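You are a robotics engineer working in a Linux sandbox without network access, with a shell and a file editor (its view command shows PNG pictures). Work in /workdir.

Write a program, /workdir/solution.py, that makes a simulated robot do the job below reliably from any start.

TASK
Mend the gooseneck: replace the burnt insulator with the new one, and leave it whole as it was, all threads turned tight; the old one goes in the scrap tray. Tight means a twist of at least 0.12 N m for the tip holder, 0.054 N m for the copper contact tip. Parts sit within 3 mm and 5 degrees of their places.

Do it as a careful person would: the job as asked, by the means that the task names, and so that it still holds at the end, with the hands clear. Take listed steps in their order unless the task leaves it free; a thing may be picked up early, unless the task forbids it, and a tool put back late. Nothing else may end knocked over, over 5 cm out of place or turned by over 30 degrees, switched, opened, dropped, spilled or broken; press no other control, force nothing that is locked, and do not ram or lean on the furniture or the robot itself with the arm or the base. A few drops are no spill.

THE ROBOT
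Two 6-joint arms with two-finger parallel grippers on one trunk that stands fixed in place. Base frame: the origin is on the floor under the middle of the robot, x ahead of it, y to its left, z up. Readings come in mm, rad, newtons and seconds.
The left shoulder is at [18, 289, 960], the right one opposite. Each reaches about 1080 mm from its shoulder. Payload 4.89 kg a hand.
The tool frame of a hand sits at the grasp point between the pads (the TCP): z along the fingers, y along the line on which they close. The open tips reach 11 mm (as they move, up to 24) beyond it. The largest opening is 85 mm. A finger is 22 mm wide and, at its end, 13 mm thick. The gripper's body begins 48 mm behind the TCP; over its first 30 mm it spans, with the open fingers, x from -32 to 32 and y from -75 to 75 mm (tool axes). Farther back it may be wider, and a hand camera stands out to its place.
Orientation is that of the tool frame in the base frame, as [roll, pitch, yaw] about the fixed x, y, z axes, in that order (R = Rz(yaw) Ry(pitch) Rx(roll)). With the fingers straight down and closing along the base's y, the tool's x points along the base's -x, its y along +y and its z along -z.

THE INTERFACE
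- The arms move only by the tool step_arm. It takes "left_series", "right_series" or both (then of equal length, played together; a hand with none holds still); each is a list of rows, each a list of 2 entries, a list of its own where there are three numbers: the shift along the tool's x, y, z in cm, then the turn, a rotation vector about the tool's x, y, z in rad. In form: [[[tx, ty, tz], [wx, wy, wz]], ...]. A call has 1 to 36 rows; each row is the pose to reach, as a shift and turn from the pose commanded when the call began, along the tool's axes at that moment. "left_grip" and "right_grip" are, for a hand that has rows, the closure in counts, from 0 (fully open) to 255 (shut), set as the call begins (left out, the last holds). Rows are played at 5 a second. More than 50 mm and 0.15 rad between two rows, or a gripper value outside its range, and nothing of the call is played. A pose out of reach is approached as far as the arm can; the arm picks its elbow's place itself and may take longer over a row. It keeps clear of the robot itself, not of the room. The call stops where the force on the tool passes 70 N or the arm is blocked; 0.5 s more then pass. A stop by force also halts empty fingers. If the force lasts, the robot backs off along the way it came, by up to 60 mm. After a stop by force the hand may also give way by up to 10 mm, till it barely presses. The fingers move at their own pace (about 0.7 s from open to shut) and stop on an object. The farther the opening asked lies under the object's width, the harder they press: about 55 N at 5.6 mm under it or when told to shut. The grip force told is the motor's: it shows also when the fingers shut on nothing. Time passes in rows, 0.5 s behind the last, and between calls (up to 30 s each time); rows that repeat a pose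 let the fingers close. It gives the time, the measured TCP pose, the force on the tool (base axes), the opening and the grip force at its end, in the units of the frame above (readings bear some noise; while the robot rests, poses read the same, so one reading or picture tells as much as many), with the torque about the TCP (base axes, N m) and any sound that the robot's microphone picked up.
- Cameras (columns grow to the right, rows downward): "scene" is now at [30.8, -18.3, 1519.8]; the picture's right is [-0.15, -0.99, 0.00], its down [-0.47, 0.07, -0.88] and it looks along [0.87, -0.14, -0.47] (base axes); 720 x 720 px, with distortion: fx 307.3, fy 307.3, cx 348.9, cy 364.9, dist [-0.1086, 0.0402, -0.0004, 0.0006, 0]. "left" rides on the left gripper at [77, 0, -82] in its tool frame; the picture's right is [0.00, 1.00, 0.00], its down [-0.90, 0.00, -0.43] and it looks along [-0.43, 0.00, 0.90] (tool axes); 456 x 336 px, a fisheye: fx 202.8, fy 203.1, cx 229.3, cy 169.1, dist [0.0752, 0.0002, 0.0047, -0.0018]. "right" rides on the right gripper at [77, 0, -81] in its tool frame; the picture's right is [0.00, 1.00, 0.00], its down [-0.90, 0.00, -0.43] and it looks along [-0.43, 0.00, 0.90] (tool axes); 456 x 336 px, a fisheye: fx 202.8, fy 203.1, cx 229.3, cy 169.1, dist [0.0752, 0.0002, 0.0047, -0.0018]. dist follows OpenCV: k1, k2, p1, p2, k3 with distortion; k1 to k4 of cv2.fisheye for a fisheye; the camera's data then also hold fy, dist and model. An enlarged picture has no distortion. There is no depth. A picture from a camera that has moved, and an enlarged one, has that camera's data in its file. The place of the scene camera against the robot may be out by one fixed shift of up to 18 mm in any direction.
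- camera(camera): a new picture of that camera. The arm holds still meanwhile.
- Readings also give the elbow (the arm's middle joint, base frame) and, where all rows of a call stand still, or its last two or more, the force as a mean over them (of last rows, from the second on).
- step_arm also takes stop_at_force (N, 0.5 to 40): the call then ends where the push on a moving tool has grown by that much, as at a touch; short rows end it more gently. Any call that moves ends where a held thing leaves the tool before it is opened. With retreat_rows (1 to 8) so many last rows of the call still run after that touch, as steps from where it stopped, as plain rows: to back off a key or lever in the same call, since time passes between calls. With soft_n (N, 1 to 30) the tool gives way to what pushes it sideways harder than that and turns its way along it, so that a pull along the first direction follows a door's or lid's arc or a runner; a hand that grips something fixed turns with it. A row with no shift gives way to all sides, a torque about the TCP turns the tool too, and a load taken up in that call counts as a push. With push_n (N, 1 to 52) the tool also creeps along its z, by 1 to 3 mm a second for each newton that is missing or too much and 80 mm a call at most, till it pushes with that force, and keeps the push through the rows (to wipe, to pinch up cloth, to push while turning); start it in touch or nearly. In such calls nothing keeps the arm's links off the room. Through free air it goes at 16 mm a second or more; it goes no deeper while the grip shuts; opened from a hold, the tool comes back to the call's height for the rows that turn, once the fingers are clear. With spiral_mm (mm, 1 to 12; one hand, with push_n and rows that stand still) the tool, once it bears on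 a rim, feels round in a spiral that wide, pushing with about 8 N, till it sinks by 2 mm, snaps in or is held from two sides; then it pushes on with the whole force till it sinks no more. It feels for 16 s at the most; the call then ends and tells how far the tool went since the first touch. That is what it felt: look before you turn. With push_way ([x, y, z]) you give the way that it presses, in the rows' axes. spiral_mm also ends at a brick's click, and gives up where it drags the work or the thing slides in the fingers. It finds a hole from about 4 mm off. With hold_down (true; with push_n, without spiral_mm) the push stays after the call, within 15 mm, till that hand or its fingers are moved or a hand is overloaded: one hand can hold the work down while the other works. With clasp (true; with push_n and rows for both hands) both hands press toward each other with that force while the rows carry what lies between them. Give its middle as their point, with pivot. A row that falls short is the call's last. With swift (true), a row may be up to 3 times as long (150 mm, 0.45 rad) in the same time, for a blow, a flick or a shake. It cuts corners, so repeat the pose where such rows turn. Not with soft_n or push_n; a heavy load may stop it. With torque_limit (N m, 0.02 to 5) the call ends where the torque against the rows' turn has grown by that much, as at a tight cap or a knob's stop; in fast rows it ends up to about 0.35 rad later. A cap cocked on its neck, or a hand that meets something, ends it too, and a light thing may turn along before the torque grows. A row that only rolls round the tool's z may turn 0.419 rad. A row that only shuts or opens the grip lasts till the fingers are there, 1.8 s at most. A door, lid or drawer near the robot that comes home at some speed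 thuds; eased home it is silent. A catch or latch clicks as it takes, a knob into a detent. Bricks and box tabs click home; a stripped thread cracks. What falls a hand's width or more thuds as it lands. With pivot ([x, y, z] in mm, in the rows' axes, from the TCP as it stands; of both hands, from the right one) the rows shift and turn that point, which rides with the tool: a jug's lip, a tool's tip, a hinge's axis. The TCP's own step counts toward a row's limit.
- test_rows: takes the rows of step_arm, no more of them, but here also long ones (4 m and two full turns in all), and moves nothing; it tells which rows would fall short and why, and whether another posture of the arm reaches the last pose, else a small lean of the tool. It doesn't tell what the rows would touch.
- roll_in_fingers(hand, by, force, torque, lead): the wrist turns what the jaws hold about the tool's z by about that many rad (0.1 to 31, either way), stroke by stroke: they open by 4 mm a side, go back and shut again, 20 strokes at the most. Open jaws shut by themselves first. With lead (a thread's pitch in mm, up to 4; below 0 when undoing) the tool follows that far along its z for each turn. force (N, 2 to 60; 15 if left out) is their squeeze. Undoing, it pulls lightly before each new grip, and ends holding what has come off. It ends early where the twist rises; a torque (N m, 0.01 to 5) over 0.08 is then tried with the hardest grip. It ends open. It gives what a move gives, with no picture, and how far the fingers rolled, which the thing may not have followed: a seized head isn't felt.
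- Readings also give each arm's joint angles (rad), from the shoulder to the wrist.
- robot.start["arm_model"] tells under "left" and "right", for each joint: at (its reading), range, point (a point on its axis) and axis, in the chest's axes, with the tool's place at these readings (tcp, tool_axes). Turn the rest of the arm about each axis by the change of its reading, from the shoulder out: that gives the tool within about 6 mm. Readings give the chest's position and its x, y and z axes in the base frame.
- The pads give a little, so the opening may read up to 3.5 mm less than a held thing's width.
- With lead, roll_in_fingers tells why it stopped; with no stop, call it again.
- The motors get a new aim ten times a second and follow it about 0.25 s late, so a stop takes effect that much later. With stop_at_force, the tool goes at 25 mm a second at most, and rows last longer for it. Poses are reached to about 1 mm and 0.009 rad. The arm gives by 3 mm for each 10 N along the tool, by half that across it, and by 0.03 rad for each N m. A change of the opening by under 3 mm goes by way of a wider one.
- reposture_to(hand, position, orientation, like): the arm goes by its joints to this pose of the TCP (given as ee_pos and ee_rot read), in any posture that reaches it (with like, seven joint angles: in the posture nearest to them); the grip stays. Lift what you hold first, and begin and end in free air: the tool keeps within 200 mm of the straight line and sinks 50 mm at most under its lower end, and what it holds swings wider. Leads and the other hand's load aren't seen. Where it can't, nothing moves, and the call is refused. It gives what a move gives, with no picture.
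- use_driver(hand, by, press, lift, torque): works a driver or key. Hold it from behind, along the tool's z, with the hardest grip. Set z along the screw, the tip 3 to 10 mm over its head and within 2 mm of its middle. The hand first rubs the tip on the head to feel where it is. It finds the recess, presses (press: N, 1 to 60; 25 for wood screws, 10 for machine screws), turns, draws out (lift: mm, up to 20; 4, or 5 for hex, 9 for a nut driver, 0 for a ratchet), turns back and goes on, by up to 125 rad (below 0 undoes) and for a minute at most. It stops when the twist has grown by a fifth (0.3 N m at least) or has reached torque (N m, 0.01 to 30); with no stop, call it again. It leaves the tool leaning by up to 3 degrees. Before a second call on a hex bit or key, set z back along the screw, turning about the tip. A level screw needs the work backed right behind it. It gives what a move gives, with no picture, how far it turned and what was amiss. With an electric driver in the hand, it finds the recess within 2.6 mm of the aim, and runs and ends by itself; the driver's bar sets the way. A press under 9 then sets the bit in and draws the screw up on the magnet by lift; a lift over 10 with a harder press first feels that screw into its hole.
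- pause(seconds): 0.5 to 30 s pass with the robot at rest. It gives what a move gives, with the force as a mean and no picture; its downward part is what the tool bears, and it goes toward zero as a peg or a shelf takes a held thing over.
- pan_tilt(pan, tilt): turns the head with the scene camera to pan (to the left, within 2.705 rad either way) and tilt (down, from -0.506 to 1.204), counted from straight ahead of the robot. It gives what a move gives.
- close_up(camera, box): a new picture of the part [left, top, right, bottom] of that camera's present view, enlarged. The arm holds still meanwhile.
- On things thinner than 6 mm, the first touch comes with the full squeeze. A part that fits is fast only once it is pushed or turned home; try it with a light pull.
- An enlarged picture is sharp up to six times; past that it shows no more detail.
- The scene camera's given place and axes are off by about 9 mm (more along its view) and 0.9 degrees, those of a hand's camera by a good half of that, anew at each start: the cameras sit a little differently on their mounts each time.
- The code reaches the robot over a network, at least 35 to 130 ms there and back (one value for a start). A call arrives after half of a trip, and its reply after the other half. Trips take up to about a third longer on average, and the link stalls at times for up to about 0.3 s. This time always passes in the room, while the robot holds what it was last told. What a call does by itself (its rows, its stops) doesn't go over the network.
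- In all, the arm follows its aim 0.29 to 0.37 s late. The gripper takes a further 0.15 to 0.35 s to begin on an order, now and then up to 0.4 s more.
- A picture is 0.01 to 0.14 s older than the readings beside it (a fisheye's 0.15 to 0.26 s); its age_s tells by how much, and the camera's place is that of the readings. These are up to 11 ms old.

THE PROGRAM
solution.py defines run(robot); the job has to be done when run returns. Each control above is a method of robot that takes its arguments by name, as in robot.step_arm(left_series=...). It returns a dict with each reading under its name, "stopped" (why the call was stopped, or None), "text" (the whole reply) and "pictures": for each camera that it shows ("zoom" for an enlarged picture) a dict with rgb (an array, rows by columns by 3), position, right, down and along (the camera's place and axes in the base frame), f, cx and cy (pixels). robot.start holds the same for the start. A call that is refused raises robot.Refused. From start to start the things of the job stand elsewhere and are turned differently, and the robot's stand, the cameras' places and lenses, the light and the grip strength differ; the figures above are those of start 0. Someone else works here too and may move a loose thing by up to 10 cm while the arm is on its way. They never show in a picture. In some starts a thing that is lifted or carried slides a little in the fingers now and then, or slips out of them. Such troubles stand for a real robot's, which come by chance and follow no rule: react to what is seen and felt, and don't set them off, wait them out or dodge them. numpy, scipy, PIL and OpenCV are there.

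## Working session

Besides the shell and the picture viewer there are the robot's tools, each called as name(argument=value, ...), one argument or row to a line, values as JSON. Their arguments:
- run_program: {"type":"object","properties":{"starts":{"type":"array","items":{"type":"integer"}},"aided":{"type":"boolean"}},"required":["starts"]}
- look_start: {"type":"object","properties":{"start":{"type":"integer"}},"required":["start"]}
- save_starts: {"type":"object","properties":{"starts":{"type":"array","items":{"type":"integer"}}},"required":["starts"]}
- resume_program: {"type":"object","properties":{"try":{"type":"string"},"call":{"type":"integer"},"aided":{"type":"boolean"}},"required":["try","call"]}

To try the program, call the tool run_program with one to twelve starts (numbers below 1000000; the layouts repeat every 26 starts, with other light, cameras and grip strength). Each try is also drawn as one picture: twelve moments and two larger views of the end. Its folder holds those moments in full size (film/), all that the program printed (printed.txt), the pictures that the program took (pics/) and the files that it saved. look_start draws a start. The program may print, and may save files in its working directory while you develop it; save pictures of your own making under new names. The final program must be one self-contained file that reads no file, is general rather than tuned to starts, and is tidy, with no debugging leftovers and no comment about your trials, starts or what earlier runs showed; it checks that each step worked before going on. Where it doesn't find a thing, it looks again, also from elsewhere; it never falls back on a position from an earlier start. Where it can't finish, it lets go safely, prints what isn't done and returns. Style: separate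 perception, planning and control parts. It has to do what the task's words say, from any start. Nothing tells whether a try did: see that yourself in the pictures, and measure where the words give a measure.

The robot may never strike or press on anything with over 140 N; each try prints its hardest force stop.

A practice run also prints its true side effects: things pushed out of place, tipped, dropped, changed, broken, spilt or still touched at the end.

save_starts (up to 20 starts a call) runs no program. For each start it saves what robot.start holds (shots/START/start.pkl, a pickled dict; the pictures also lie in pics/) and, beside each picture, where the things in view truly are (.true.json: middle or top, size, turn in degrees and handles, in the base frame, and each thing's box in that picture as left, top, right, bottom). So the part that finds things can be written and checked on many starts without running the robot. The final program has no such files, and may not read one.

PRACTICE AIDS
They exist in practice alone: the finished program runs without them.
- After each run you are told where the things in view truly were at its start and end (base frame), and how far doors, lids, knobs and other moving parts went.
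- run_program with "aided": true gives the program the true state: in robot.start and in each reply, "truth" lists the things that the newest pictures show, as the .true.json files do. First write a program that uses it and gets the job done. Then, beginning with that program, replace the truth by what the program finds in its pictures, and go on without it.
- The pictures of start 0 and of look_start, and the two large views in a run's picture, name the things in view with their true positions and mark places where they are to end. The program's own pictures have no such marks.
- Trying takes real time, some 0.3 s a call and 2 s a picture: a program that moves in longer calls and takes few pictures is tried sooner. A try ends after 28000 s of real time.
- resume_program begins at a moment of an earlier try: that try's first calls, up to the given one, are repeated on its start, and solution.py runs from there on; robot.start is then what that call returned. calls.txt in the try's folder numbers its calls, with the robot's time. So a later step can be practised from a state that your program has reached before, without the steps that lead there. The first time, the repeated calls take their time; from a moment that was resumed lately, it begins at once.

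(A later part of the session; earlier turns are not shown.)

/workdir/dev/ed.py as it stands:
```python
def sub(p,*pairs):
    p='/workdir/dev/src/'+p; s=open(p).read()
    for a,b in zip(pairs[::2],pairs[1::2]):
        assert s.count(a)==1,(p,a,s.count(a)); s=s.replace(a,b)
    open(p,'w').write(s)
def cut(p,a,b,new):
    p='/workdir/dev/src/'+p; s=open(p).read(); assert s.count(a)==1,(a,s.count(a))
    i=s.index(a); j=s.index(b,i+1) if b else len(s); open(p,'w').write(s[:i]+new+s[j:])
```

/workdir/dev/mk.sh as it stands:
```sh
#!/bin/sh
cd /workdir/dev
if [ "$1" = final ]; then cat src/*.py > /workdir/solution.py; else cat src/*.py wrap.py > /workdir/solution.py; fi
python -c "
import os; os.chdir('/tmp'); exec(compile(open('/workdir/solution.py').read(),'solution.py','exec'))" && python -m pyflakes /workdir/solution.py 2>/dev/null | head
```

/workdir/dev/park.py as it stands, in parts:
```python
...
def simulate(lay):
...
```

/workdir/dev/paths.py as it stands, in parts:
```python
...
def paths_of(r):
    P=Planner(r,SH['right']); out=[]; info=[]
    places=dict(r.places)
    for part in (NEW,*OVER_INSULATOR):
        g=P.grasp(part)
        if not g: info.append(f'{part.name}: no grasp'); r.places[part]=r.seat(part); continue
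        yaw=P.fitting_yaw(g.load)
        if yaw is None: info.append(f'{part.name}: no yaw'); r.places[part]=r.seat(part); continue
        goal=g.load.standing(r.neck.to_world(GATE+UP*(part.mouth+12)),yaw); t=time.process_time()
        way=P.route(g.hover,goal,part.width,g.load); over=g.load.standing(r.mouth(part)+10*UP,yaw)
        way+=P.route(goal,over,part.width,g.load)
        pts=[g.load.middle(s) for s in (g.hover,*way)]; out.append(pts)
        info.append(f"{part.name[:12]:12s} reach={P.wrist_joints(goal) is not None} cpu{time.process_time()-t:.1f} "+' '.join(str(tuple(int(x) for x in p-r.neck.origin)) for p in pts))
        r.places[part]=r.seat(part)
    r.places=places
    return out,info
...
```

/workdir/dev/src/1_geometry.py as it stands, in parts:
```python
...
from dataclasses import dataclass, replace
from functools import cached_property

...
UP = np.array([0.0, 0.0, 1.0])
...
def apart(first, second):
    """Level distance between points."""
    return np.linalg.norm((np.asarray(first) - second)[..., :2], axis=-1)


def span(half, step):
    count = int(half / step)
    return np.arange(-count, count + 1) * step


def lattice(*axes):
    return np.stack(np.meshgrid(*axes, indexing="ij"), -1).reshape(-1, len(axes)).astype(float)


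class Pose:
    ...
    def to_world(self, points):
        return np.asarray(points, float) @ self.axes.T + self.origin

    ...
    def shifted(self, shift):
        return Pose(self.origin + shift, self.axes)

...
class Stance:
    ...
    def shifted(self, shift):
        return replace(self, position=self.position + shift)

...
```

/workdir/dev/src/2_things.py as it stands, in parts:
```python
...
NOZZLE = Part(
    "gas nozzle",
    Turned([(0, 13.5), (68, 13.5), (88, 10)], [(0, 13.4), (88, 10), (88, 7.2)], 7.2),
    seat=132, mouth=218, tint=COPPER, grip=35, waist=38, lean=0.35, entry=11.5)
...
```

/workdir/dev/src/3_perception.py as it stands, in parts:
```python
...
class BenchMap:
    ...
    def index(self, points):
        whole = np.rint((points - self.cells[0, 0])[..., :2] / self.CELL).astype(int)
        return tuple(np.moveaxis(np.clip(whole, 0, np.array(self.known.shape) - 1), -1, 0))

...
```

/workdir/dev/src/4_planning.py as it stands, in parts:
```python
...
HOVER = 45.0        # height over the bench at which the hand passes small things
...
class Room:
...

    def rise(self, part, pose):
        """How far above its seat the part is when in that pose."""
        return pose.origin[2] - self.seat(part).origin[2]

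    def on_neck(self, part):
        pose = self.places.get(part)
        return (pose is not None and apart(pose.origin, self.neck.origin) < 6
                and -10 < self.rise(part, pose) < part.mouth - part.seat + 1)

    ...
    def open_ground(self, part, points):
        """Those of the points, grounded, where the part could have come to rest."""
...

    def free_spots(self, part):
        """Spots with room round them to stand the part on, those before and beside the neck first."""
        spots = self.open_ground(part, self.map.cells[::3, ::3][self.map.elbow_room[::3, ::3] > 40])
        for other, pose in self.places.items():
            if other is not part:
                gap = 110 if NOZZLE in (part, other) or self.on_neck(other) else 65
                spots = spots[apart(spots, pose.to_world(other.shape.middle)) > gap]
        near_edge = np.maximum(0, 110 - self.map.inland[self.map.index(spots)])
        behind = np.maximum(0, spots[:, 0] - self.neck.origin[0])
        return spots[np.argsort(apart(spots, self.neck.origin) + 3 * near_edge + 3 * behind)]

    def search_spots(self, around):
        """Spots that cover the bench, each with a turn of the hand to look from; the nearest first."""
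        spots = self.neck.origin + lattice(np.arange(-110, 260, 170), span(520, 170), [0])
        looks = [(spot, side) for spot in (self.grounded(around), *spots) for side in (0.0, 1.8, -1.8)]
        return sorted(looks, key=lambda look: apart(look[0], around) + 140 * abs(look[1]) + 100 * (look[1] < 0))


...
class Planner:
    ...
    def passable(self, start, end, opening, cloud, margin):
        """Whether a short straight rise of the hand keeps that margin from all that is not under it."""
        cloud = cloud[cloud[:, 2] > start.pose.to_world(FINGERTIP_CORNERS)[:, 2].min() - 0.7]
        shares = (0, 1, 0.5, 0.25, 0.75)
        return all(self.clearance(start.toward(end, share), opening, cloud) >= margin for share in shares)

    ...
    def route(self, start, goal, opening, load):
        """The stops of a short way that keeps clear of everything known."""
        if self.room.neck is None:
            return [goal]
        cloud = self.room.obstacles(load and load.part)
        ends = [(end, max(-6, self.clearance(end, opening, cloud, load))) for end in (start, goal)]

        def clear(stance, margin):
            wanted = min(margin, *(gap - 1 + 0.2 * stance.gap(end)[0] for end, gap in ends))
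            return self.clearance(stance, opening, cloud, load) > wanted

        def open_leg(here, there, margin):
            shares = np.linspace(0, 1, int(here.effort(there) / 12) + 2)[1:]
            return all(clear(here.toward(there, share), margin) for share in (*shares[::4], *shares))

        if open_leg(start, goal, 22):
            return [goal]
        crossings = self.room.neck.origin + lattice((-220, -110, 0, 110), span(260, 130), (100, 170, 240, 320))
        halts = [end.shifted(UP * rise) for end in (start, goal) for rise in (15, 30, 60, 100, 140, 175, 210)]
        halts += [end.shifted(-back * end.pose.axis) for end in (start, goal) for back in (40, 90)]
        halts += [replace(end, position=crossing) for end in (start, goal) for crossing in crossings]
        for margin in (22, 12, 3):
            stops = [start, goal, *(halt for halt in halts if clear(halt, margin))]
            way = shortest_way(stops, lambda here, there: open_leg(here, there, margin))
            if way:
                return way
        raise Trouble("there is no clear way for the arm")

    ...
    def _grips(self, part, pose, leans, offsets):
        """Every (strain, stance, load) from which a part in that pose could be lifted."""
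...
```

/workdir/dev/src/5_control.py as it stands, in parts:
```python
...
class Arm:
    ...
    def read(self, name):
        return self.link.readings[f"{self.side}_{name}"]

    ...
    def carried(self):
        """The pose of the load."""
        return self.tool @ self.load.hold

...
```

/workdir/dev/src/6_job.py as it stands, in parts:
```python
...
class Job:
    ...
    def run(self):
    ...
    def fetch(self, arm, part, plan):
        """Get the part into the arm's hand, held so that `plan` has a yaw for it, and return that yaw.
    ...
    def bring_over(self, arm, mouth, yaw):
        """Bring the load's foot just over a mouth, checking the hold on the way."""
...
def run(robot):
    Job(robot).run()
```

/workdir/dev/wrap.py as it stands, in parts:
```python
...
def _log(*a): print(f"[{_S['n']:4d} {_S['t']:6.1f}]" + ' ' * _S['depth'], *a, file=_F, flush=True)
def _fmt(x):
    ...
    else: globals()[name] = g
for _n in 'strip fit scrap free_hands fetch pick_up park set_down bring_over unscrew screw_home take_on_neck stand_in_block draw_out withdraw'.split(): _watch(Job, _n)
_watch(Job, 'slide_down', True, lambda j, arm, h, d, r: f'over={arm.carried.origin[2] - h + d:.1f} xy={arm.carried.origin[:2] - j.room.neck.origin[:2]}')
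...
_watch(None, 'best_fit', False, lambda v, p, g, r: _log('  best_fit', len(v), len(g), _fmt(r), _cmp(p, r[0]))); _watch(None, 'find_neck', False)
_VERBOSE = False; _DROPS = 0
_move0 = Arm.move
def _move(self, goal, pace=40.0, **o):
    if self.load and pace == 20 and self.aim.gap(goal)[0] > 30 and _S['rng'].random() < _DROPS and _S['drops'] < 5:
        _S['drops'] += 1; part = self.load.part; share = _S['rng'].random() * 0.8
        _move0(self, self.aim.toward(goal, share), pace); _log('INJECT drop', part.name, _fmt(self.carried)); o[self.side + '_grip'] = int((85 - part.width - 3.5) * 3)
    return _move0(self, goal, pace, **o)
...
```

```bash
cd /workdir/dev; cat > /tmp/e.py <<'E'
import sys; sys.path.insert(0,'/workdir/dev')
from ed import *
sub('4_planning.py',
'''GATE = np.array([-55, 0, 0])        # where loads pass between the neck and the open bench, in the neck's frame
''','',
'''    def rise(self, part, pose):
''','''    def gate(self, part):
        """Where its foot is when it passes between the neck and the open bench beyond the plate's free end."""
        return self.neck.to_world((-55, 0, part.mouth + 12)) - (25, 0, 0)

    def rise(self, part, pose):
''',
'''        gate = self.neck.to_world(GATE + UP * part.mouth)
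        leave_free = 220 if part is NOZZLE else 0       # the small parts need the near spots
''','''        gate, leave_free = self.gate(part), 220 if part is NOZZLE else 0    # the small parts need the near spots
''',
'''        _, _, height = np.moveaxis(points - self.neck.origin, -1, 0)
        far_back = np.maximum(0, points[..., 0] - self.neck.origin[0])
        per_mm = (0.5 + 6 * over_things + (near_edge + far_back) / 30) * height / 120
''','''        back, _, height = np.moveaxis(points - self.neck.origin, -1, 0)
        per_mm = (0.5 + 6 * over_things + (near_edge + np.maximum(0, back)) / 30) * height / 120
''',
'''def best_way(stops, is_open, toll):''','''def best_way(stops, is_open, tolls):''',
'''toll(stops[index], stops[k]) + 40''','''tolls[index, k] + 40''',
'''        def toll(here, there):
            return self.room.peril(load.part, load.middle(here), load.middle(there)) if load else 0.0

        if toll(start, goal) < 80 and open_leg(start, goal, 22):
''','''        def tolls(stops):
            if not load:
                return np.zeros((len(stops), len(stops)))
            middles = np.array([load.middle(stop) for stop in stops])
            return self.room.peril(load.part, middles[:, None], middles[None])

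        if tolls([start, goal])[0, 1] < 80 and open_leg(start, goal, 22):
''',
'''lattice((GATE[0], 170), span(90, 90)''','''lattice((-55, 170), span(90, 90)''',
'''margin), toll)''','''margin), tolls(stops))''')
sub('6_job.py','''            yaw = self.fetch(arm, part, arm.planner.fitting_yaw)
            self.bring_over(arm, room.neck.to_world(GATE + UP * (part.mouth + 12)), mouth, yaw)
''','''            self.bring_over(arm, room.gate(part), mouth, self.fetch(arm, part, arm.planner.fitting_yaw))
''')
E
python /tmp/e.py; sed -i 's/r.neck.to_world(GATE+UP\*(part.mouth+12))/r.gate(part)/' paths.py
export OMP_NUM_THREADS=1 OPENBLAS_NUM_THREADS=1; time python paths.py 0 1 2 6 9 13 18 25 5
```

```text
0 [ 890. -140.  740.]
   new insulato reach=True cpu2.7 (-96, -76, 52) (-110, 0, 81) (-25, 54, 183) (-25, 54, 198) (0, 0, 181)
   green ring   reach=True cpu1.4 (-136, 24, 49) (-25, 54, 180) (-25, 54, 195) (0, 0, 178)
   steel sleeve reach=True cpu1.6 (-88, 144, 53) (-25, 54, 184) (-25, 54, 199) (0, 0, 182)
   tip holder   reach=True cpu1.5 (-88, 72, 61) (-110, 130, 90) (-25, 54, 192) (-25, 54, 207) (0, 0, 190)
   gas diffuser reach=True cpu1.6 (-28, 108, 52) (-110, 130, 81) (-25, 54, 207) (-25, 54, 222) (0, 0, 205)
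   contact tip  reach=True cpu3.4 (25, -214, 68) (-89, -170, 68) (-90, 54, 143) (-25, 54, 218) (-25, 54, 233) (0, 0, 216)
   gas nozzle   reach=True cpu2.6 (-63, 252, 111) (-25, 54, 274) (-25, 54, 289) (0, 0, 272)
1 [ 790. -190.  740.]
   new insulato reach=True cpu3.3 (56, 68, 52) (56, 68, 142) (-24, 54, 183) (-24, 54, 198) (0, 0, 181)
   green ring   reach=True cpu3.0 (-88, 144, 49) (-24, 54, 180) (-24, 54, 195) (0, 0, 178)
   steel sleeve reach=True cpu3.2 (32, 144, 53) (32, 144, 83) (-24, 54, 184) (-24, 54, 199) (0, 0, 182)
   tip holder   reach=True cpu2.5 (-88, 72, 61) (-110, 130, 90) (-24, 54, 192) (-24, 54, 207) (0, 0, 190)
   gas diffuser reach=True cpu2.8 (-28, 108, 52) (0, 130, 151) (-24, 54, 207) (-24, 54, 222) (0, 0, 205)
   contact tip  reach=True cpu4.4 (21, -214, 68) (-90, -169, 68) (-89, 55, 143) (-24, 54, 218) (-24, 54, 233) (0, 0, 216)
   gas nozzle   reach=True cpu3.2 (-64, 252, 111) (-24, 54, 274) (-24, 54, 289) (0, 0, 272)
2 [790. -40. 740.]
   new insulato reach=True cpu3.8 (-28, -352, 52) (-110, 0, 81) (-24, 54, 183) (-24, 54, 198) (0, 0, 181)
   green ring   reach=True cpu1.5 (-88, 144, 49) (-24, 54, 180) (-24, 54, 195) (0, 0, 178)
   steel sleeve reach=True cpu1.5 (-88, 72, 53) (-110, 130, 82) (-24, 54, 184) (-24, 54, 199) (0, 0, 182)
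   tip holder   reach=True cpu1.6 (44, 108, 61) (0, 130, 90) (0, 54, 192) (-24, 54, 192) (-24, 54, 207) (0, 0, 190)
   gas diffuser reach=True cpu1.9 (-28, 108, 52) (0, 130, 81) (-28, 108, 142) (-24, 54, 207) (-24, 54, 222) (0, 0, 205)
   contact tip  reach=True cpu2.6 (25, -257, 68) (-90, -169, 68) (-89, 55, 143) (-24, 54, 218) (-24, 54, 233) (0, 0, 216)
   gas nozzle   reach=True cpu2.3 (-64, 251, 111) (-24, 54, 274) (-24, 54, 289) (0, 0, 272)
6 [ 890. -191.  740.]
   new insulato reach=True cpu1.8 (-100, -28, 52) (-110, 0, 81) (-25, 54, 183) (-25, 54, 198) (0, 0, 181)
   green ring   reach=True cpu1.2 (-148, 36, 49) (-25, 54, 180) (-25, 54, 195) (0, 0, 178)
   steel sleeve reach=True cpu1.8 (-88, 144, 53) (-25, 54, 184) (-25, 54, 199) (0, 0, 182)
   tip holder   reach=True cpu1.3 (-88, 72, 61) (-110, 130, 90) (-25, 54, 192) (-25, 54, 207) (0, 0, 190)
   gas diffuser reach=True cpu1.2 (-28, 108, 52) (0, 130, 81) (-28, 108, 142) (-25, 54, 207) (-25, 54, 222) (0, 0, 205)
   contact tip  reach=True cpu2.2 (25, -214, 68) (-89, -170, 68) (-90, 54, 143) (-25, 54, 218) (-25, 54, 233) (0, 0, 216)
   gas nozzle   reach=True cpu2.1 (-64, 252, 111) (-25, 54, 274) (-25, 54, 289) (0, 0, 272)
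9 [790. -40. 740.]
   new insulato reach=True cpu3.8 (12, -324, 52) (12, -324, 67) (-89, -170, 52) (-90, 54, 117) (-25, 54, 183) (-25, 54, 198) (0, 0, 181)
   green ring   reach=True cpu2.2 (-148, -36, 49) (-25, 54, 180) (-25, 54, 195) (0, 0, 178)
   steel sleeve reach=True cpu1.5 (-136, 96, 53) (-25, 54, 184) (-25, 54, 199) (0, 0, 182)
   tip holder   reach=True cpu1.3 (-112, 24, 61) (-90, 54, 126) (-25, 54, 192) (-25, 54, 207) (0, 0, 190)
   gas diffuser reach=True cpu1.8 (-100, 192, 52) (-25, 54, 207) (-25, 54, 222) (0, 0, 205)
   contact tip  reach=True cpu3.0 (25, -257, 68) (-89, -170, 68) (-90, 54, 143) (-25, 54, 218) (-25, 54, 233) (0, 0, 216)
   gas nozzle   reach=True cpu2.3 (-28, 276, 111) (-25, 54, 274) (-25, 54, 289) (0, 0, 272)
13 [840. -40. 740.]
   new insulato reach=True cpu2.2 (20, 63, 51) (20, 63, 81) (-86, 49, 183) (-93, 60, 183) (-25, 54, 183) (-25, 54, 198) (0, 0, 181)
   green ring   reach=True cpu1.5 (-136, 24, 49) (-136, 24, 64) (-25, 54, 180) (-25, 54, 195) (0, 0, 178)
   steel sleeve reach=True cpu1.1 (-88, 144, 53) (-25, 54, 184) (-25, 54, 199) (0, 0, 182)
   tip holder   reach=True cpu1.4 (-88, 72, 61) (-110, 130, 90) (-25, 54, 192) (-25, 54, 207) (0, 0, 190)
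   gas diffuser reach=True cpu1.0 (-28, 108, 52) (-110, 130, 81) (-25, 54, 207) (-25, 54, 222) (0, 0, 205)
   contact tip  reach=True cpu2.8 (25, -214, 68) (-89, -170, 68) (-90, 54, 143) (-25, 54, 218) (-25, 54, 233) (0, 0, 216)
   gas nozzle   reach=True cpu2.1 (-63, 252, 111) (-25, 54, 274) (-25, 54, 288) (0, 0, 272)
18 [ 840. -190.  740.]
   new insulato reach=True cpu3.9 (-72, -148, 52) (-110, 0, 81) (-24, 54, 183) (-24, 54, 198) (0, 0, 181)
   green ring   reach=True cpu2.0 (-88, 144, 49) (-24, 54, 180) (-24, 54, 195) (0, 0, 178)
   steel sleeve reach=True cpu2.2 (44, 108, 53) (-110, 260, 152) (0, 130, 152) (0, 54, 184) (-24, 54, 184) (-24, 54, 199) (0, 0, 182)
   tip holder   reach=True cpu1.8 (-88, 72, 61) (-110, 130, 90) (-24, 54, 192) (-24, 54, 207) (0, 0, 190)
   gas diffuser reach=True cpu1.9 (-28, 108, 52) (0, 130, 151) (-24, 54, 207) (-24, 54, 222) (0, 0, 205)
   contact tip  reach=True cpu2.9 (25, -257, 68) (-90, -169, 68) (-89, 55, 143) (-24, 54, 218) (-24, 54, 233) (0, 0, 216)
   gas nozzle   reach=True cpu2.9 (-63, 252, 111) (-24, 54, 274) (-24, 54, 289) (0, 0, 272)
25 [ 789. -140.  740.]
   new insulato reach=True cpu3.8 (-132, -156, 52) (-110, 0, 81) (-24, 54, 183) (-24, 54, 198) (0, 0, 181)
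   green ring   reach=True cpu2.4 (-88, 144, 49) (-24, 54, 180) (-24, 54, 195) (0, 0, 178)
   steel sleeve reach=True cpu2.4 (-88, 72, 53) (-89, 55, 53) (-89, 55, 118) (-24, 54, 184) (-24, 54, 199) (0, 0, 182)
   tip holder   reach=True cpu2.2 (44, 108, 61) (44, 108, 101) (-24, 54, 192) (-24, 54, 207) (0, 0, 190)
   gas diffuser reach=True cpu2.1 (-28, 108, 52) (0, 130, 151) (-24, 54, 207) (-24, 54, 222) (0, 0, 205)
   contact tip  reach=True cpu4.0 (25, -257, 68) (-90, -169, 68) (-89, 55, 143) (-24, 54, 218) (-24, 54, 233) (0, 0, 216)
   gas nozzle   reach=True cpu2.9 (-64, 252, 111) (-24, 54, 274) (-24, 54, 288) (0, 0, 272)
5 [ 840. -140.  740.]
   new insulato reach=True cpu3.7 (-16, -328, 52) (-110, 0, 81) (-25, 54, 183) (-25, 54, 198) (0, 0, 181)
   green ring   reach=True cpu1.7 (-88, 144, 49) (-25, 54, 180) (-25, 54, 195) (0, 0, 178)
   steel sleeve reach=True cpu1.9 (44, 108, 53) (44, 108, 83) (0, 130, 82) (0, 54, 184) (-25, 54, 184) (-25, 54, 199) (0, 0, 182)
   tip holder   reach=True cpu1.5 (-88, 72, 61) (-110, 130, 90) (-25, 54, 192) (-25, 54, 207) (0, 0, 190)
   gas diffuser reach=True cpu1.7 (-28, 108, 52) (0, 130, 151) (-25, 54, 207) (-25, 54, 222) (0, 0, 205)
   contact tip  reach=True cpu3.6 (25, -214, 68) (-89, -170, 68) (-90, 54, 143) (-25, 54, 218) (-25, 54, 233) (0, 0, 216)
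   gas nozzle   reach=True cpu2.9 (-64, 251, 110) (-25, 54, 273) (-25, 54, 289) (0, 0, 271)
real	6m15.237s
user	6m7.428s
sys	0m2.696s
```

View /tmp/m.png

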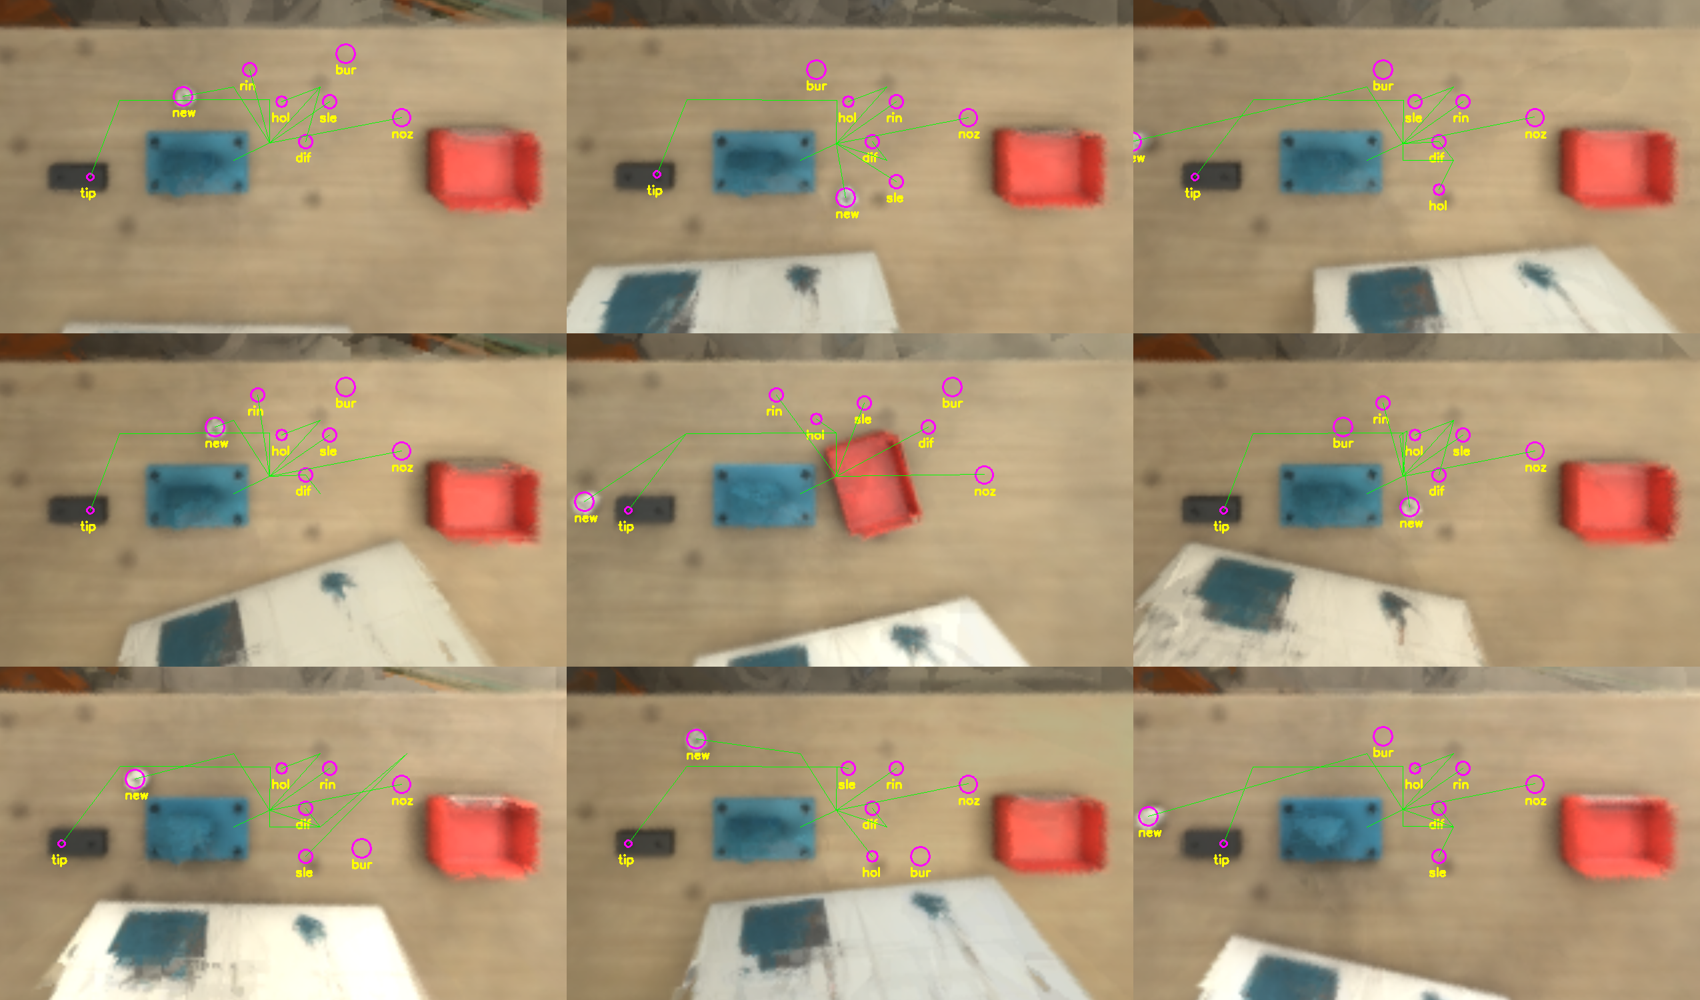

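```bash
cd /workdir/dev; cat > /tmp/e.py <<'E'
import sys; sys.path.insert(0,'/workdir/dev')
from ed import *
cut('4_planning.py','    def free_spots(self, part):','    def search_spots','''    def free_spots(self, part):
        """Spots with room round them to stand the part on, those with a safe and short way to the neck first."""
        roomy = (self.map.elbow_room > 40) & (self.map.inland > 85) & (apart(self.map.cells, self.neck.origin) < 400)
        spots = self.open_ground(part, self.map.cells[::3, ::3][roomy[::3, ::3]])
        for other, pose in self.places.items():
            if other is not part:
                gap = 190 if other is self.hemmed_in else 95 if NOZZLE in (part, other) or self.on_neck(other) else 58
                spots = spots[apart(spots, pose.to_world(other.shape.middle)) > gap]
        gate, leave_free = self.gate(part), 220 if part is NOZZLE else 0    # the small parts need the near spots
        cost = self.peril(part, spots + UP * HOVER, gate) + 5 * np.maximum(0, leave_free - apart(spots, gate))
        cost += 4 * np.maximum(0, 130 - self.map.inland[self.map.index(spots)]) + apart(spots, gate)
        return spots[np.argsort(cost)]

''')
sub('4_planning.py',
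'part.mouth + 12)) - (25','part.mouth + 18)) - (25',
'''        if tolls([start, goal])[0, 1] < 80 and open_leg(start, goal, 22):
''','''        margins = (12, 3) if load else (22, 12, 3)
        if tolls([start, goal])[0, 1] < 200 and open_leg(start, goal, margins[0]):
''',
'for margin in (22, 12, 3):','for margin in margins:',
'''            grips = [(strain, stance, load, width) for strain, stance, load, width in self._grips(part, pose, *choices)
                     if strain < most and self.passable(stance, stance, width + 7, cloud, -2)]
            options = itertools.product(grips, approaches)
''','''            options = itertools.product(self._grips(part, pose, *choices), approaches)
''',
'''                if strain + risk < most and self.passable(stance, hover, width + play, cloud, margin):
                    return''','''                if strain + risk < most and fits(stance, width + 7) and self.passable(
                        stance, hover, width + play, cloud, margin):
                    return''',
'''        for most, *choices in stages if''','''        fits = cache(lambda stance, opening: self.passable(stance, stance, opening, cloud, -2))
        for most, *choices in stages if''')
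sub('1_geometry.py','import cached_property','import cache, cached_property')
E
python /tmp/e.py; export OMP_NUM_THREADS=1 OPENBLAS_NUM_THREADS=1; cat > /tmp/p.py <<'E'
import sys; sys.path.insert(0,'/workdir/dev')
from paths import *
import cProfile,pstats
cProfile.run('r=simulate(0); ps,info=paths_of(r)','/tmp/prof'); print('\n'.join(info))
pstats.Stats('/tmp/prof').sort_stats('cumtime').print_stats(28)
E
python /tmp/p.py | cut -c1-150; python --version
```

```text
new insulato reach=True cpu2.4 (-96, -76, 52) (-90, 54, 52) (-25, 54, 189) (-25, 54, 204) (0, 0, 181)
green ring   reach=True cpu1.5 (-76, 144, 49) (-90, 54, 49) (-25, 54, 186) (-25, 54, 201) (0, 0, 178)
steel sleeve reach=True cpu0.6 (-88, 36, 53) (-25, 54, 190) (-25, 54, 205) (0, 0, 182)
tip holder   reach=True cpu0.4 (-16, 132, 61) (-25, 54, 198) (-25, 54, 213) (0, 0, 190)
gas diffuser reach=True cpu1.3 (-52, 84, 52) (-110, 130, 81) (-25, 54, 213) (-25, 54, 228) (0, 0, 205)
contact tip  reach=True cpu2.1 (25, -214, 68) (-89, -170, 68) (-90, 54, 146) (-25, 54, 224) (0, 0, 216)
gas nozzle   reach=True cpu1.6 (-63, 252, 111) (-25, 54, 280) (0, 0, 272)
Mon Dec 21 21:56:58 2026    /tmp/prof

         5050455 function calls (5050447 primitive calls) in 24.530 seconds

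   Ordered by: cumulative time
   List reduced from 241 to 28 due to restriction <28>

   ncalls  tottime  percall  cumtime  percall filename:lineno(function)
        1    0.000    0.000   24.719   24.719 {built-in method builtins.exec}
        1    0.000    0.000   24.719   24.719 <string>:1(<module>)
        1    0.007    0.007   12.452   12.452 /workdir/dev/paths.py:2(paths_of)
        1    0.000    0.000   12.267   12.267 /workdir/dev/park.py:2(simulate)
    16335    3.154    0.000   11.631    0.001 /tmp/sol.py:1062(clearance)
        6    0.007    0.001   10.322    1.720 /tmp/sol.py:1233(parking)
       14    0.013    0.001   10.000    0.714 /tmp/sol.py:1093(route)
      447    0.190    0.000    9.981    0.022 /tmp/sol.py:1216(setting_yaws)
    10280    0.018    0.000    9.494    0.001 {built-in method builtins.all}
     6157    0.061    0.000    7.985    0.001 /tmp/sol.py:1100(clear)
     9980    1.458    0.000    6.368    0.001 /tmp/sol.py:1083(passable)
       12    0.081    0.007    5.784    0.482 /tmp/sol.py:927(best_way)
    16342    0.749    0.000    5.723    0.000 /tmp/sol.py:1047(wrist_joints)
      300    0.007    0.000    5.491    0.018 /tmp/sol.py:1104(open_leg)
     3889    0.019    0.000    5.460    0.001 /tmp/sol.py:1106(<genexpr>)
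      297    0.001    0.000    5.375    0.018 /tmp/sol.py:1125(<lambda>)
    20130    0.063    0.000    4.032    0.000 /tmp/sol.py:1087(<genexpr>)
    58178    1.054    0.000    3.634    0.000 /tmp/sol.py:119(pose)
     9903    0.452    0.000    3.361    0.000 /tmp/sol.py:992(resting)
     1415    0.006    0.000    2.605    0.002 /tmp/sol.py:1124(<genexpr>)
        7    0.005    0.001    2.409    0.344 /tmp/sol.py:1170(grasp)
   130507    2.401    0.000    2.401    0.000 {method 'reduce' of 'numpy.ufunc' objects}
     3595    0.141    0.000    2.239    0.001 /tmp/sol.py:1145(_grips)
        4    0.072    0.018    1.940    0.485 /tmp/sol.py:664(_patch)
        1    0.000    0.000    1.928    1.928 /workdir/dev/rooms.py:4(room_of)


Python 3.13.15
```

```bash
cd /workdir/dev; cat > /tmp/e.py <<'E'
import sys; sys.path.insert(0,'/workdir/dev')
from ed import *
sub('4_planning.py','part.mouth + 18)) - (25','part.mouth + 24)) - (25',
'''                gap = 190 if other is self.hemmed_in else 95 if NOZZLE in (part, other) or self.on_neck(other) else 58
''','''                gap = 112 if self.on_neck(other) else 95 if NOZZLE in (part, other) else 58
                gap = 190 if other is self.hemmed_in else gap
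''')
E
python /tmp/e.py; export OMP_NUM_THREADS=1 OPENBLAS_NUM_THREADS=1; (python paths.py 3 4 7 8 11 12 14 15 16 17 19 22 > /tmp/o2.txt; cp /tmp/m.png /tmp/m2.png) & sleep 45; time python paths.py 0 1 2 6 9 13 18 25 5 23 24 19 > /tmp/o1.txt; cp /tmp/m.png /tmp/m1.png; wait; cat /tmp/o1.txt | cut -c1-170 | head -60; grep -hE 'no |False' /tmp/o?.txt
```

```text
0 [ 890. -140.  740.]
   new insulato reach=True cpu1.8 (-96, -76, 52) (-90, 54, 123) (-25, 54, 195) (0, 0, 181)
   green ring   reach=True cpu1.0 (-112, 12, 49) (-25, 54, 192) (0, 0, 178)
   steel sleeve reach=True cpu0.4 (-100, 132, 53) (-25, 54, 196) (0, 0, 182)
   tip holder   reach=True cpu0.9 (-88, 72, 61) (-88, 72, 101) (-25, 54, 204) (0, 0, 190)
   gas diffuser reach=True cpu0.9 (-40, 108, 52) (-40, 108, 92) (-25, 54, 219) (0, 0, 205)
   contact tip  reach=True cpu1.9 (25, -214, 68) (-89, -170, 68) (-90, 54, 149) (-25, 54, 230) (0, 0, 216)
   gas nozzle   reach=True cpu1.4 (-63, 252, 111) (-25, 54, 286) (0, 0, 272)
1 [ 790. -190.  740.]
   new insulato reach=True cpu1.9 (56, 68, 52) (56, 68, 112) (-24, 54, 195) (0, 0, 181)
   green ring   reach=True cpu1.1 (8, 180, 49) (-24, 54, 192) (0, 0, 178)
   steel sleeve reach=True cpu1.6 (-88, 72, 53) (-88, 72, 83) (-24, 54, 196) (0, 0, 182)
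   tip holder   reach=True cpu0.7 (20, 120, 61) (-24, 54, 204) (0, 0, 190)
   gas diffuser reach=True cpu1.5 (-40, 108, 52) (-40, 108, 92) (-24, 54, 219) (0, 0, 205)
   contact tip  reach=True cpu3.0 (21, -214, 68) (-90, -169, 68) (-89, 55, 149) (-24, 54, 230) (0, 0, 216)
   gas nozzle   reach=True cpu1.6 (-64, 252, 111) (-24, 54, 286) (0, 0, 272)
2 [790. -40. 740.]
   new insulato reach=True cpu2.8 (-28, -352, 52) (-110, 0, 81) (-24, 54, 195) (0, 0, 181)
   green ring   reach=True cpu0.6 (-100, 132, 49) (-24, 54, 192) (0, 0, 178)
   steel sleeve reach=True cpu1.1 (-88, 72, 53) (-88, 72, 93) (-24, 54, 196) (0, 0, 182)
   tip holder   reach=True cpu1.0 (20, 120, 61) (0, 130, 90) (-24, 54, 204) (0, 0, 190)
   gas diffuser reach=True cpu1.2 (-40, 108, 52) (-40, 108, 92) (-24, 54, 219) (0, 0, 205)
   contact tip  reach=True cpu2.4 (25, -257, 68) (-90, -169, 68) (-89, 55, 149) (-24, 54, 230) (0, 0, 216)
   gas nozzle   reach=True cpu1.6 (-64, 251, 111) (-24, 54, 286) (0, 0, 272)
6 [ 890. -191.  740.]
   new insulato reach=True cpu1.7 (-100, -28, 52) (-90, 54, 52) (-25, 54, 195) (0, 0, 181)
   green ring   reach=True cpu0.8 (-100, 132, 49) (-25, 54, 192) (0, 0, 178)
   steel sleeve reach=True cpu1.5 (-88, 72, 53) (-88, 72, 68) (-25, 54, 196) (0, 0, 182)
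   tip holder   reach=True cpu0.7 (-4, 156, 61) (-25, 54, 204) (0, 0, 190)
   gas diffuser reach=True cpu1.1 (-40, 108, 52) (-40, 108, 92) (-25, 54, 219) (0, 0, 205)
   contact tip  reach=True cpu2.2 (25, -214, 68) (-89, -170, 68) (-90, 54, 149) (-25, 54, 230) (0, 0, 216)
   gas nozzle   reach=True cpu1.7 (-64, 252, 111) (-25, 54, 286) (0, 0, 272)
9 [790. -40. 740.]
   new insulato reach=True cpu3.0 (12, -324, 52) (-89, -170, 52) (-90, 54, 52) (-25, 54, 195) (0, 0, 181)
   green ring   reach=True cpu2.4 (-100, -95, 49) (-90, 54, 120) (-25, 54, 192) (0, 0, 178)
   steel sleeve reach=True cpu2.3 (-112, -36, 53) (-25, 54, 196) (0, 0, 182)
   tip holder   reach=True cpu1.1 (-112, 24, 61) (-90, 54, 132) (-25, 54, 204) (0, 0, 190)
   gas diffuser reach=True cpu0.7 (-88, 192, 52) (-25, 54, 219) (0, 0, 205)
   contact tip  reach=True cpu3.5 (25, -257, 68) (-89, -170, 68) (-90, 54, 149) (-25, 54, 230) (0, 0, 216)
   gas nozzle   reach=True cpu2.3 (-28, 276, 111) (-25, 54, 286) (0, 0, 272)
13 [840. -40. 740.]
   new insulato reach=True cpu1.6 (20, 63, 51) (20, 63, 81) (-86, 49, 123) (-93, 60, 123) (-25, 54, 195) (0, 0, 181)
   green ring   reach=True cpu1.1 (-112, 12, 49) (-25, 54, 192) (0, 0, 178)
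   steel sleeve reach=True cpu0.7 (-100, 132, 53) (-25, 54, 196) (0, 0, 182)
   tip holder   reach=True cpu1.2 (-88, 72, 61) (-88, 72, 91) (-25, 54, 204) (0, 0, 190)
   gas diffuser reach=True cpu1.1 (-40, 108, 52) (-40, 108, 92) (-25, 54, 219) (0, 0, 205)
   contact tip  reach=True cpu3.7 (25, -214, 68) (-89, -170, 68) (-90, 54, 68) (-90, 54, 149) (-25, 54, 230) (0, 0, 216)
   gas nozzle   reach=True cpu1.9 (-63, 252, 111) (-25, 54, 285) (0, 0, 272)
18 [ 840. -190.  740.]
   new insulato reach=True cpu3.4 (-72, -148, 52) (-89, 55, 52) (-24, 54, 195) (0, 0, 181)
   green ring   reach=True cpu0.7 (8, 180, 49) (-24, 54, 192) (0, 0, 178)
   steel sleeve reach=True cpu1.5 (-88, 72, 53) (-88, 72, 68) (-24, 54, 196) (0, 0, 182)
   tip holder   reach=True cpu0.6 (20, 120, 61) (-24, 54, 204) (0, 0, 190)
   gas diffuser reach=True cpu1.4 (-40, 108, 52) (-40, 108, 92) (-24, 54, 219) (0, 0, 205)
   contact tip  reach=True cpu2.6 (25, -257, 68) (-90, -169, 68) (-89, 55, 149) (-24, 54, 230) (0, 0, 216)
   gas nozzle   reach=True cpu1.8 (-63, 252, 111) (-24, 54, 286) (0, 0, 272)
25 [ 789. -140.  740.]
   new insulato reach=True cpu3.6 (-132, -156, 52) (-89, 55, 52) (-24, 54, 195) (0, 0, 181)
   green ring   reach=True cpu1.6 (-88, 72, 49) (-88, 72, 79) (-24, 54, 192) (0, 0, 178)
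   steel sleeve reach=True cpu0.9 (8, 180, 53) (-24, 54, 196) (0, 0, 182)
real	4m10.361s
user	7m37.268s
sys	0m4.395s
```

View /tmp/m1.png

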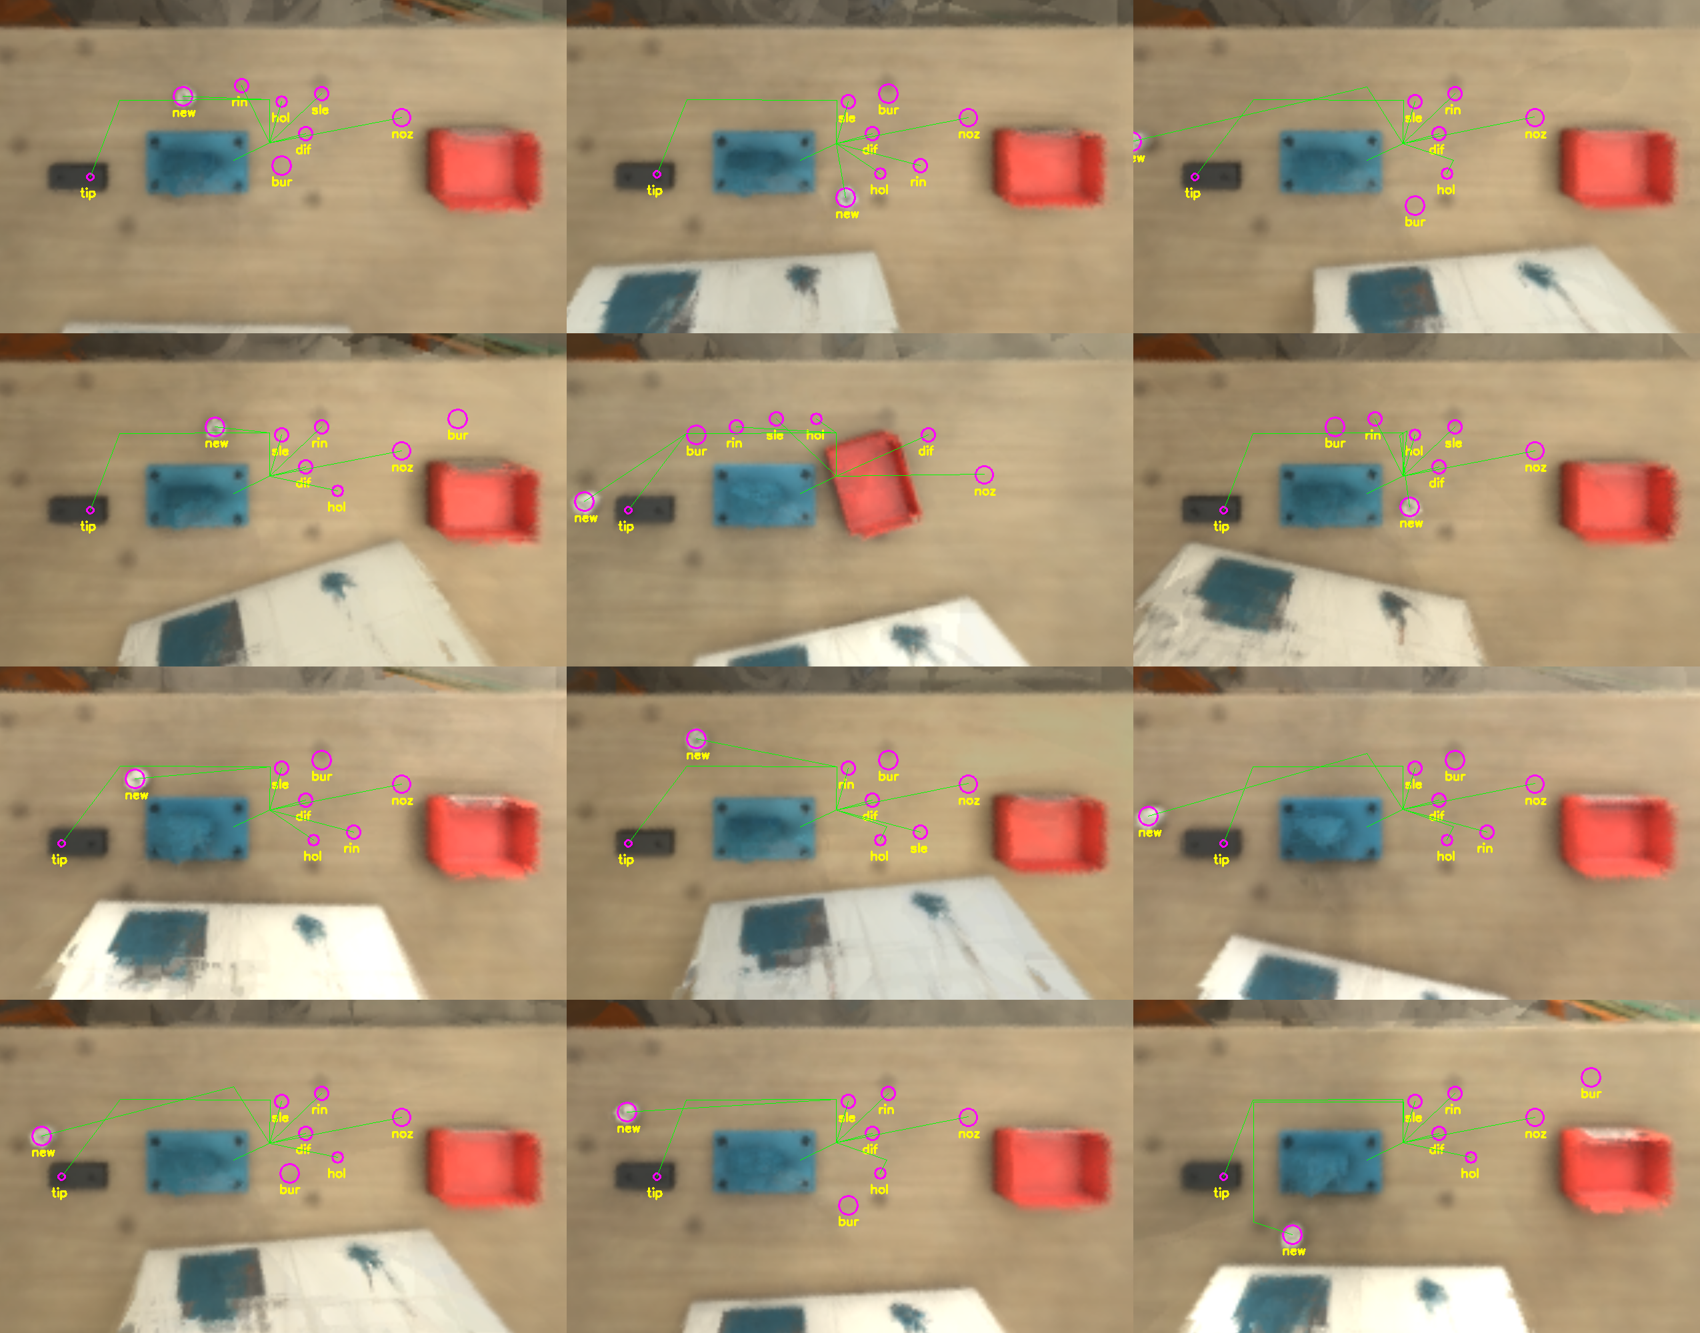

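```bash
cd /workdir/dev; cat > /tmp/e.py <<'E'
import sys; sys.path.insert(0,'/workdir/dev')
from ed import *
sub('4_planning.py',
'''        roomy = (self.map.elbow_room > 40) & (self.map.inland > 85) & (apart(self.map.cells, self.neck.origin) < 400)
''','''        from_neck = apart(self.map.cells, self.neck.origin)
        roomy = (self.map.elbow_room > 40) & (self.map.inland > 85) & (from_neck > 112) & (from_neck < 400)
''',
'''                gap = 112 if self.on_neck(other) else 95 if NOZZLE in (part, other) else 58
                gap = 190 if other is self.hemmed_in else gap
''','''                gap = 190 if other is self.hemmed_in else 95 if NOZZLE in (part, other) else 58
''')
s=open('wrap.py').read()
s=s.replace("_VERBOSE = False; _DROPS = 0","_VERBOSE = False; _DROPS = 1 / 650")
s=s.replace("_S['rng'].random() < _DROPS and _S['drops'] < 5","_S['rng'].random() < _DROPS * self.aim.gap(goal)[0] and _S['drops'] < 7")
s=s.replace("_log('INJECT drop', part.name, _fmt(self.carried))","_log('INJECT drop', part.name, _fmt(self.carried.shifted(-_S['job'].room.neck.origin)))")
s=s.replace("_S['rng'].random() * 0.8","_S['rng'].random() * 0.9")
s=s.replace("strip fit scrap free_hands","strip fit scrap move_aside free_hands")
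open('wrap.py','w').write(s)
E
python /tmp/e.py; ./mk.sh; awk 'length>120' src/*.py
```

```text
(no output)
```

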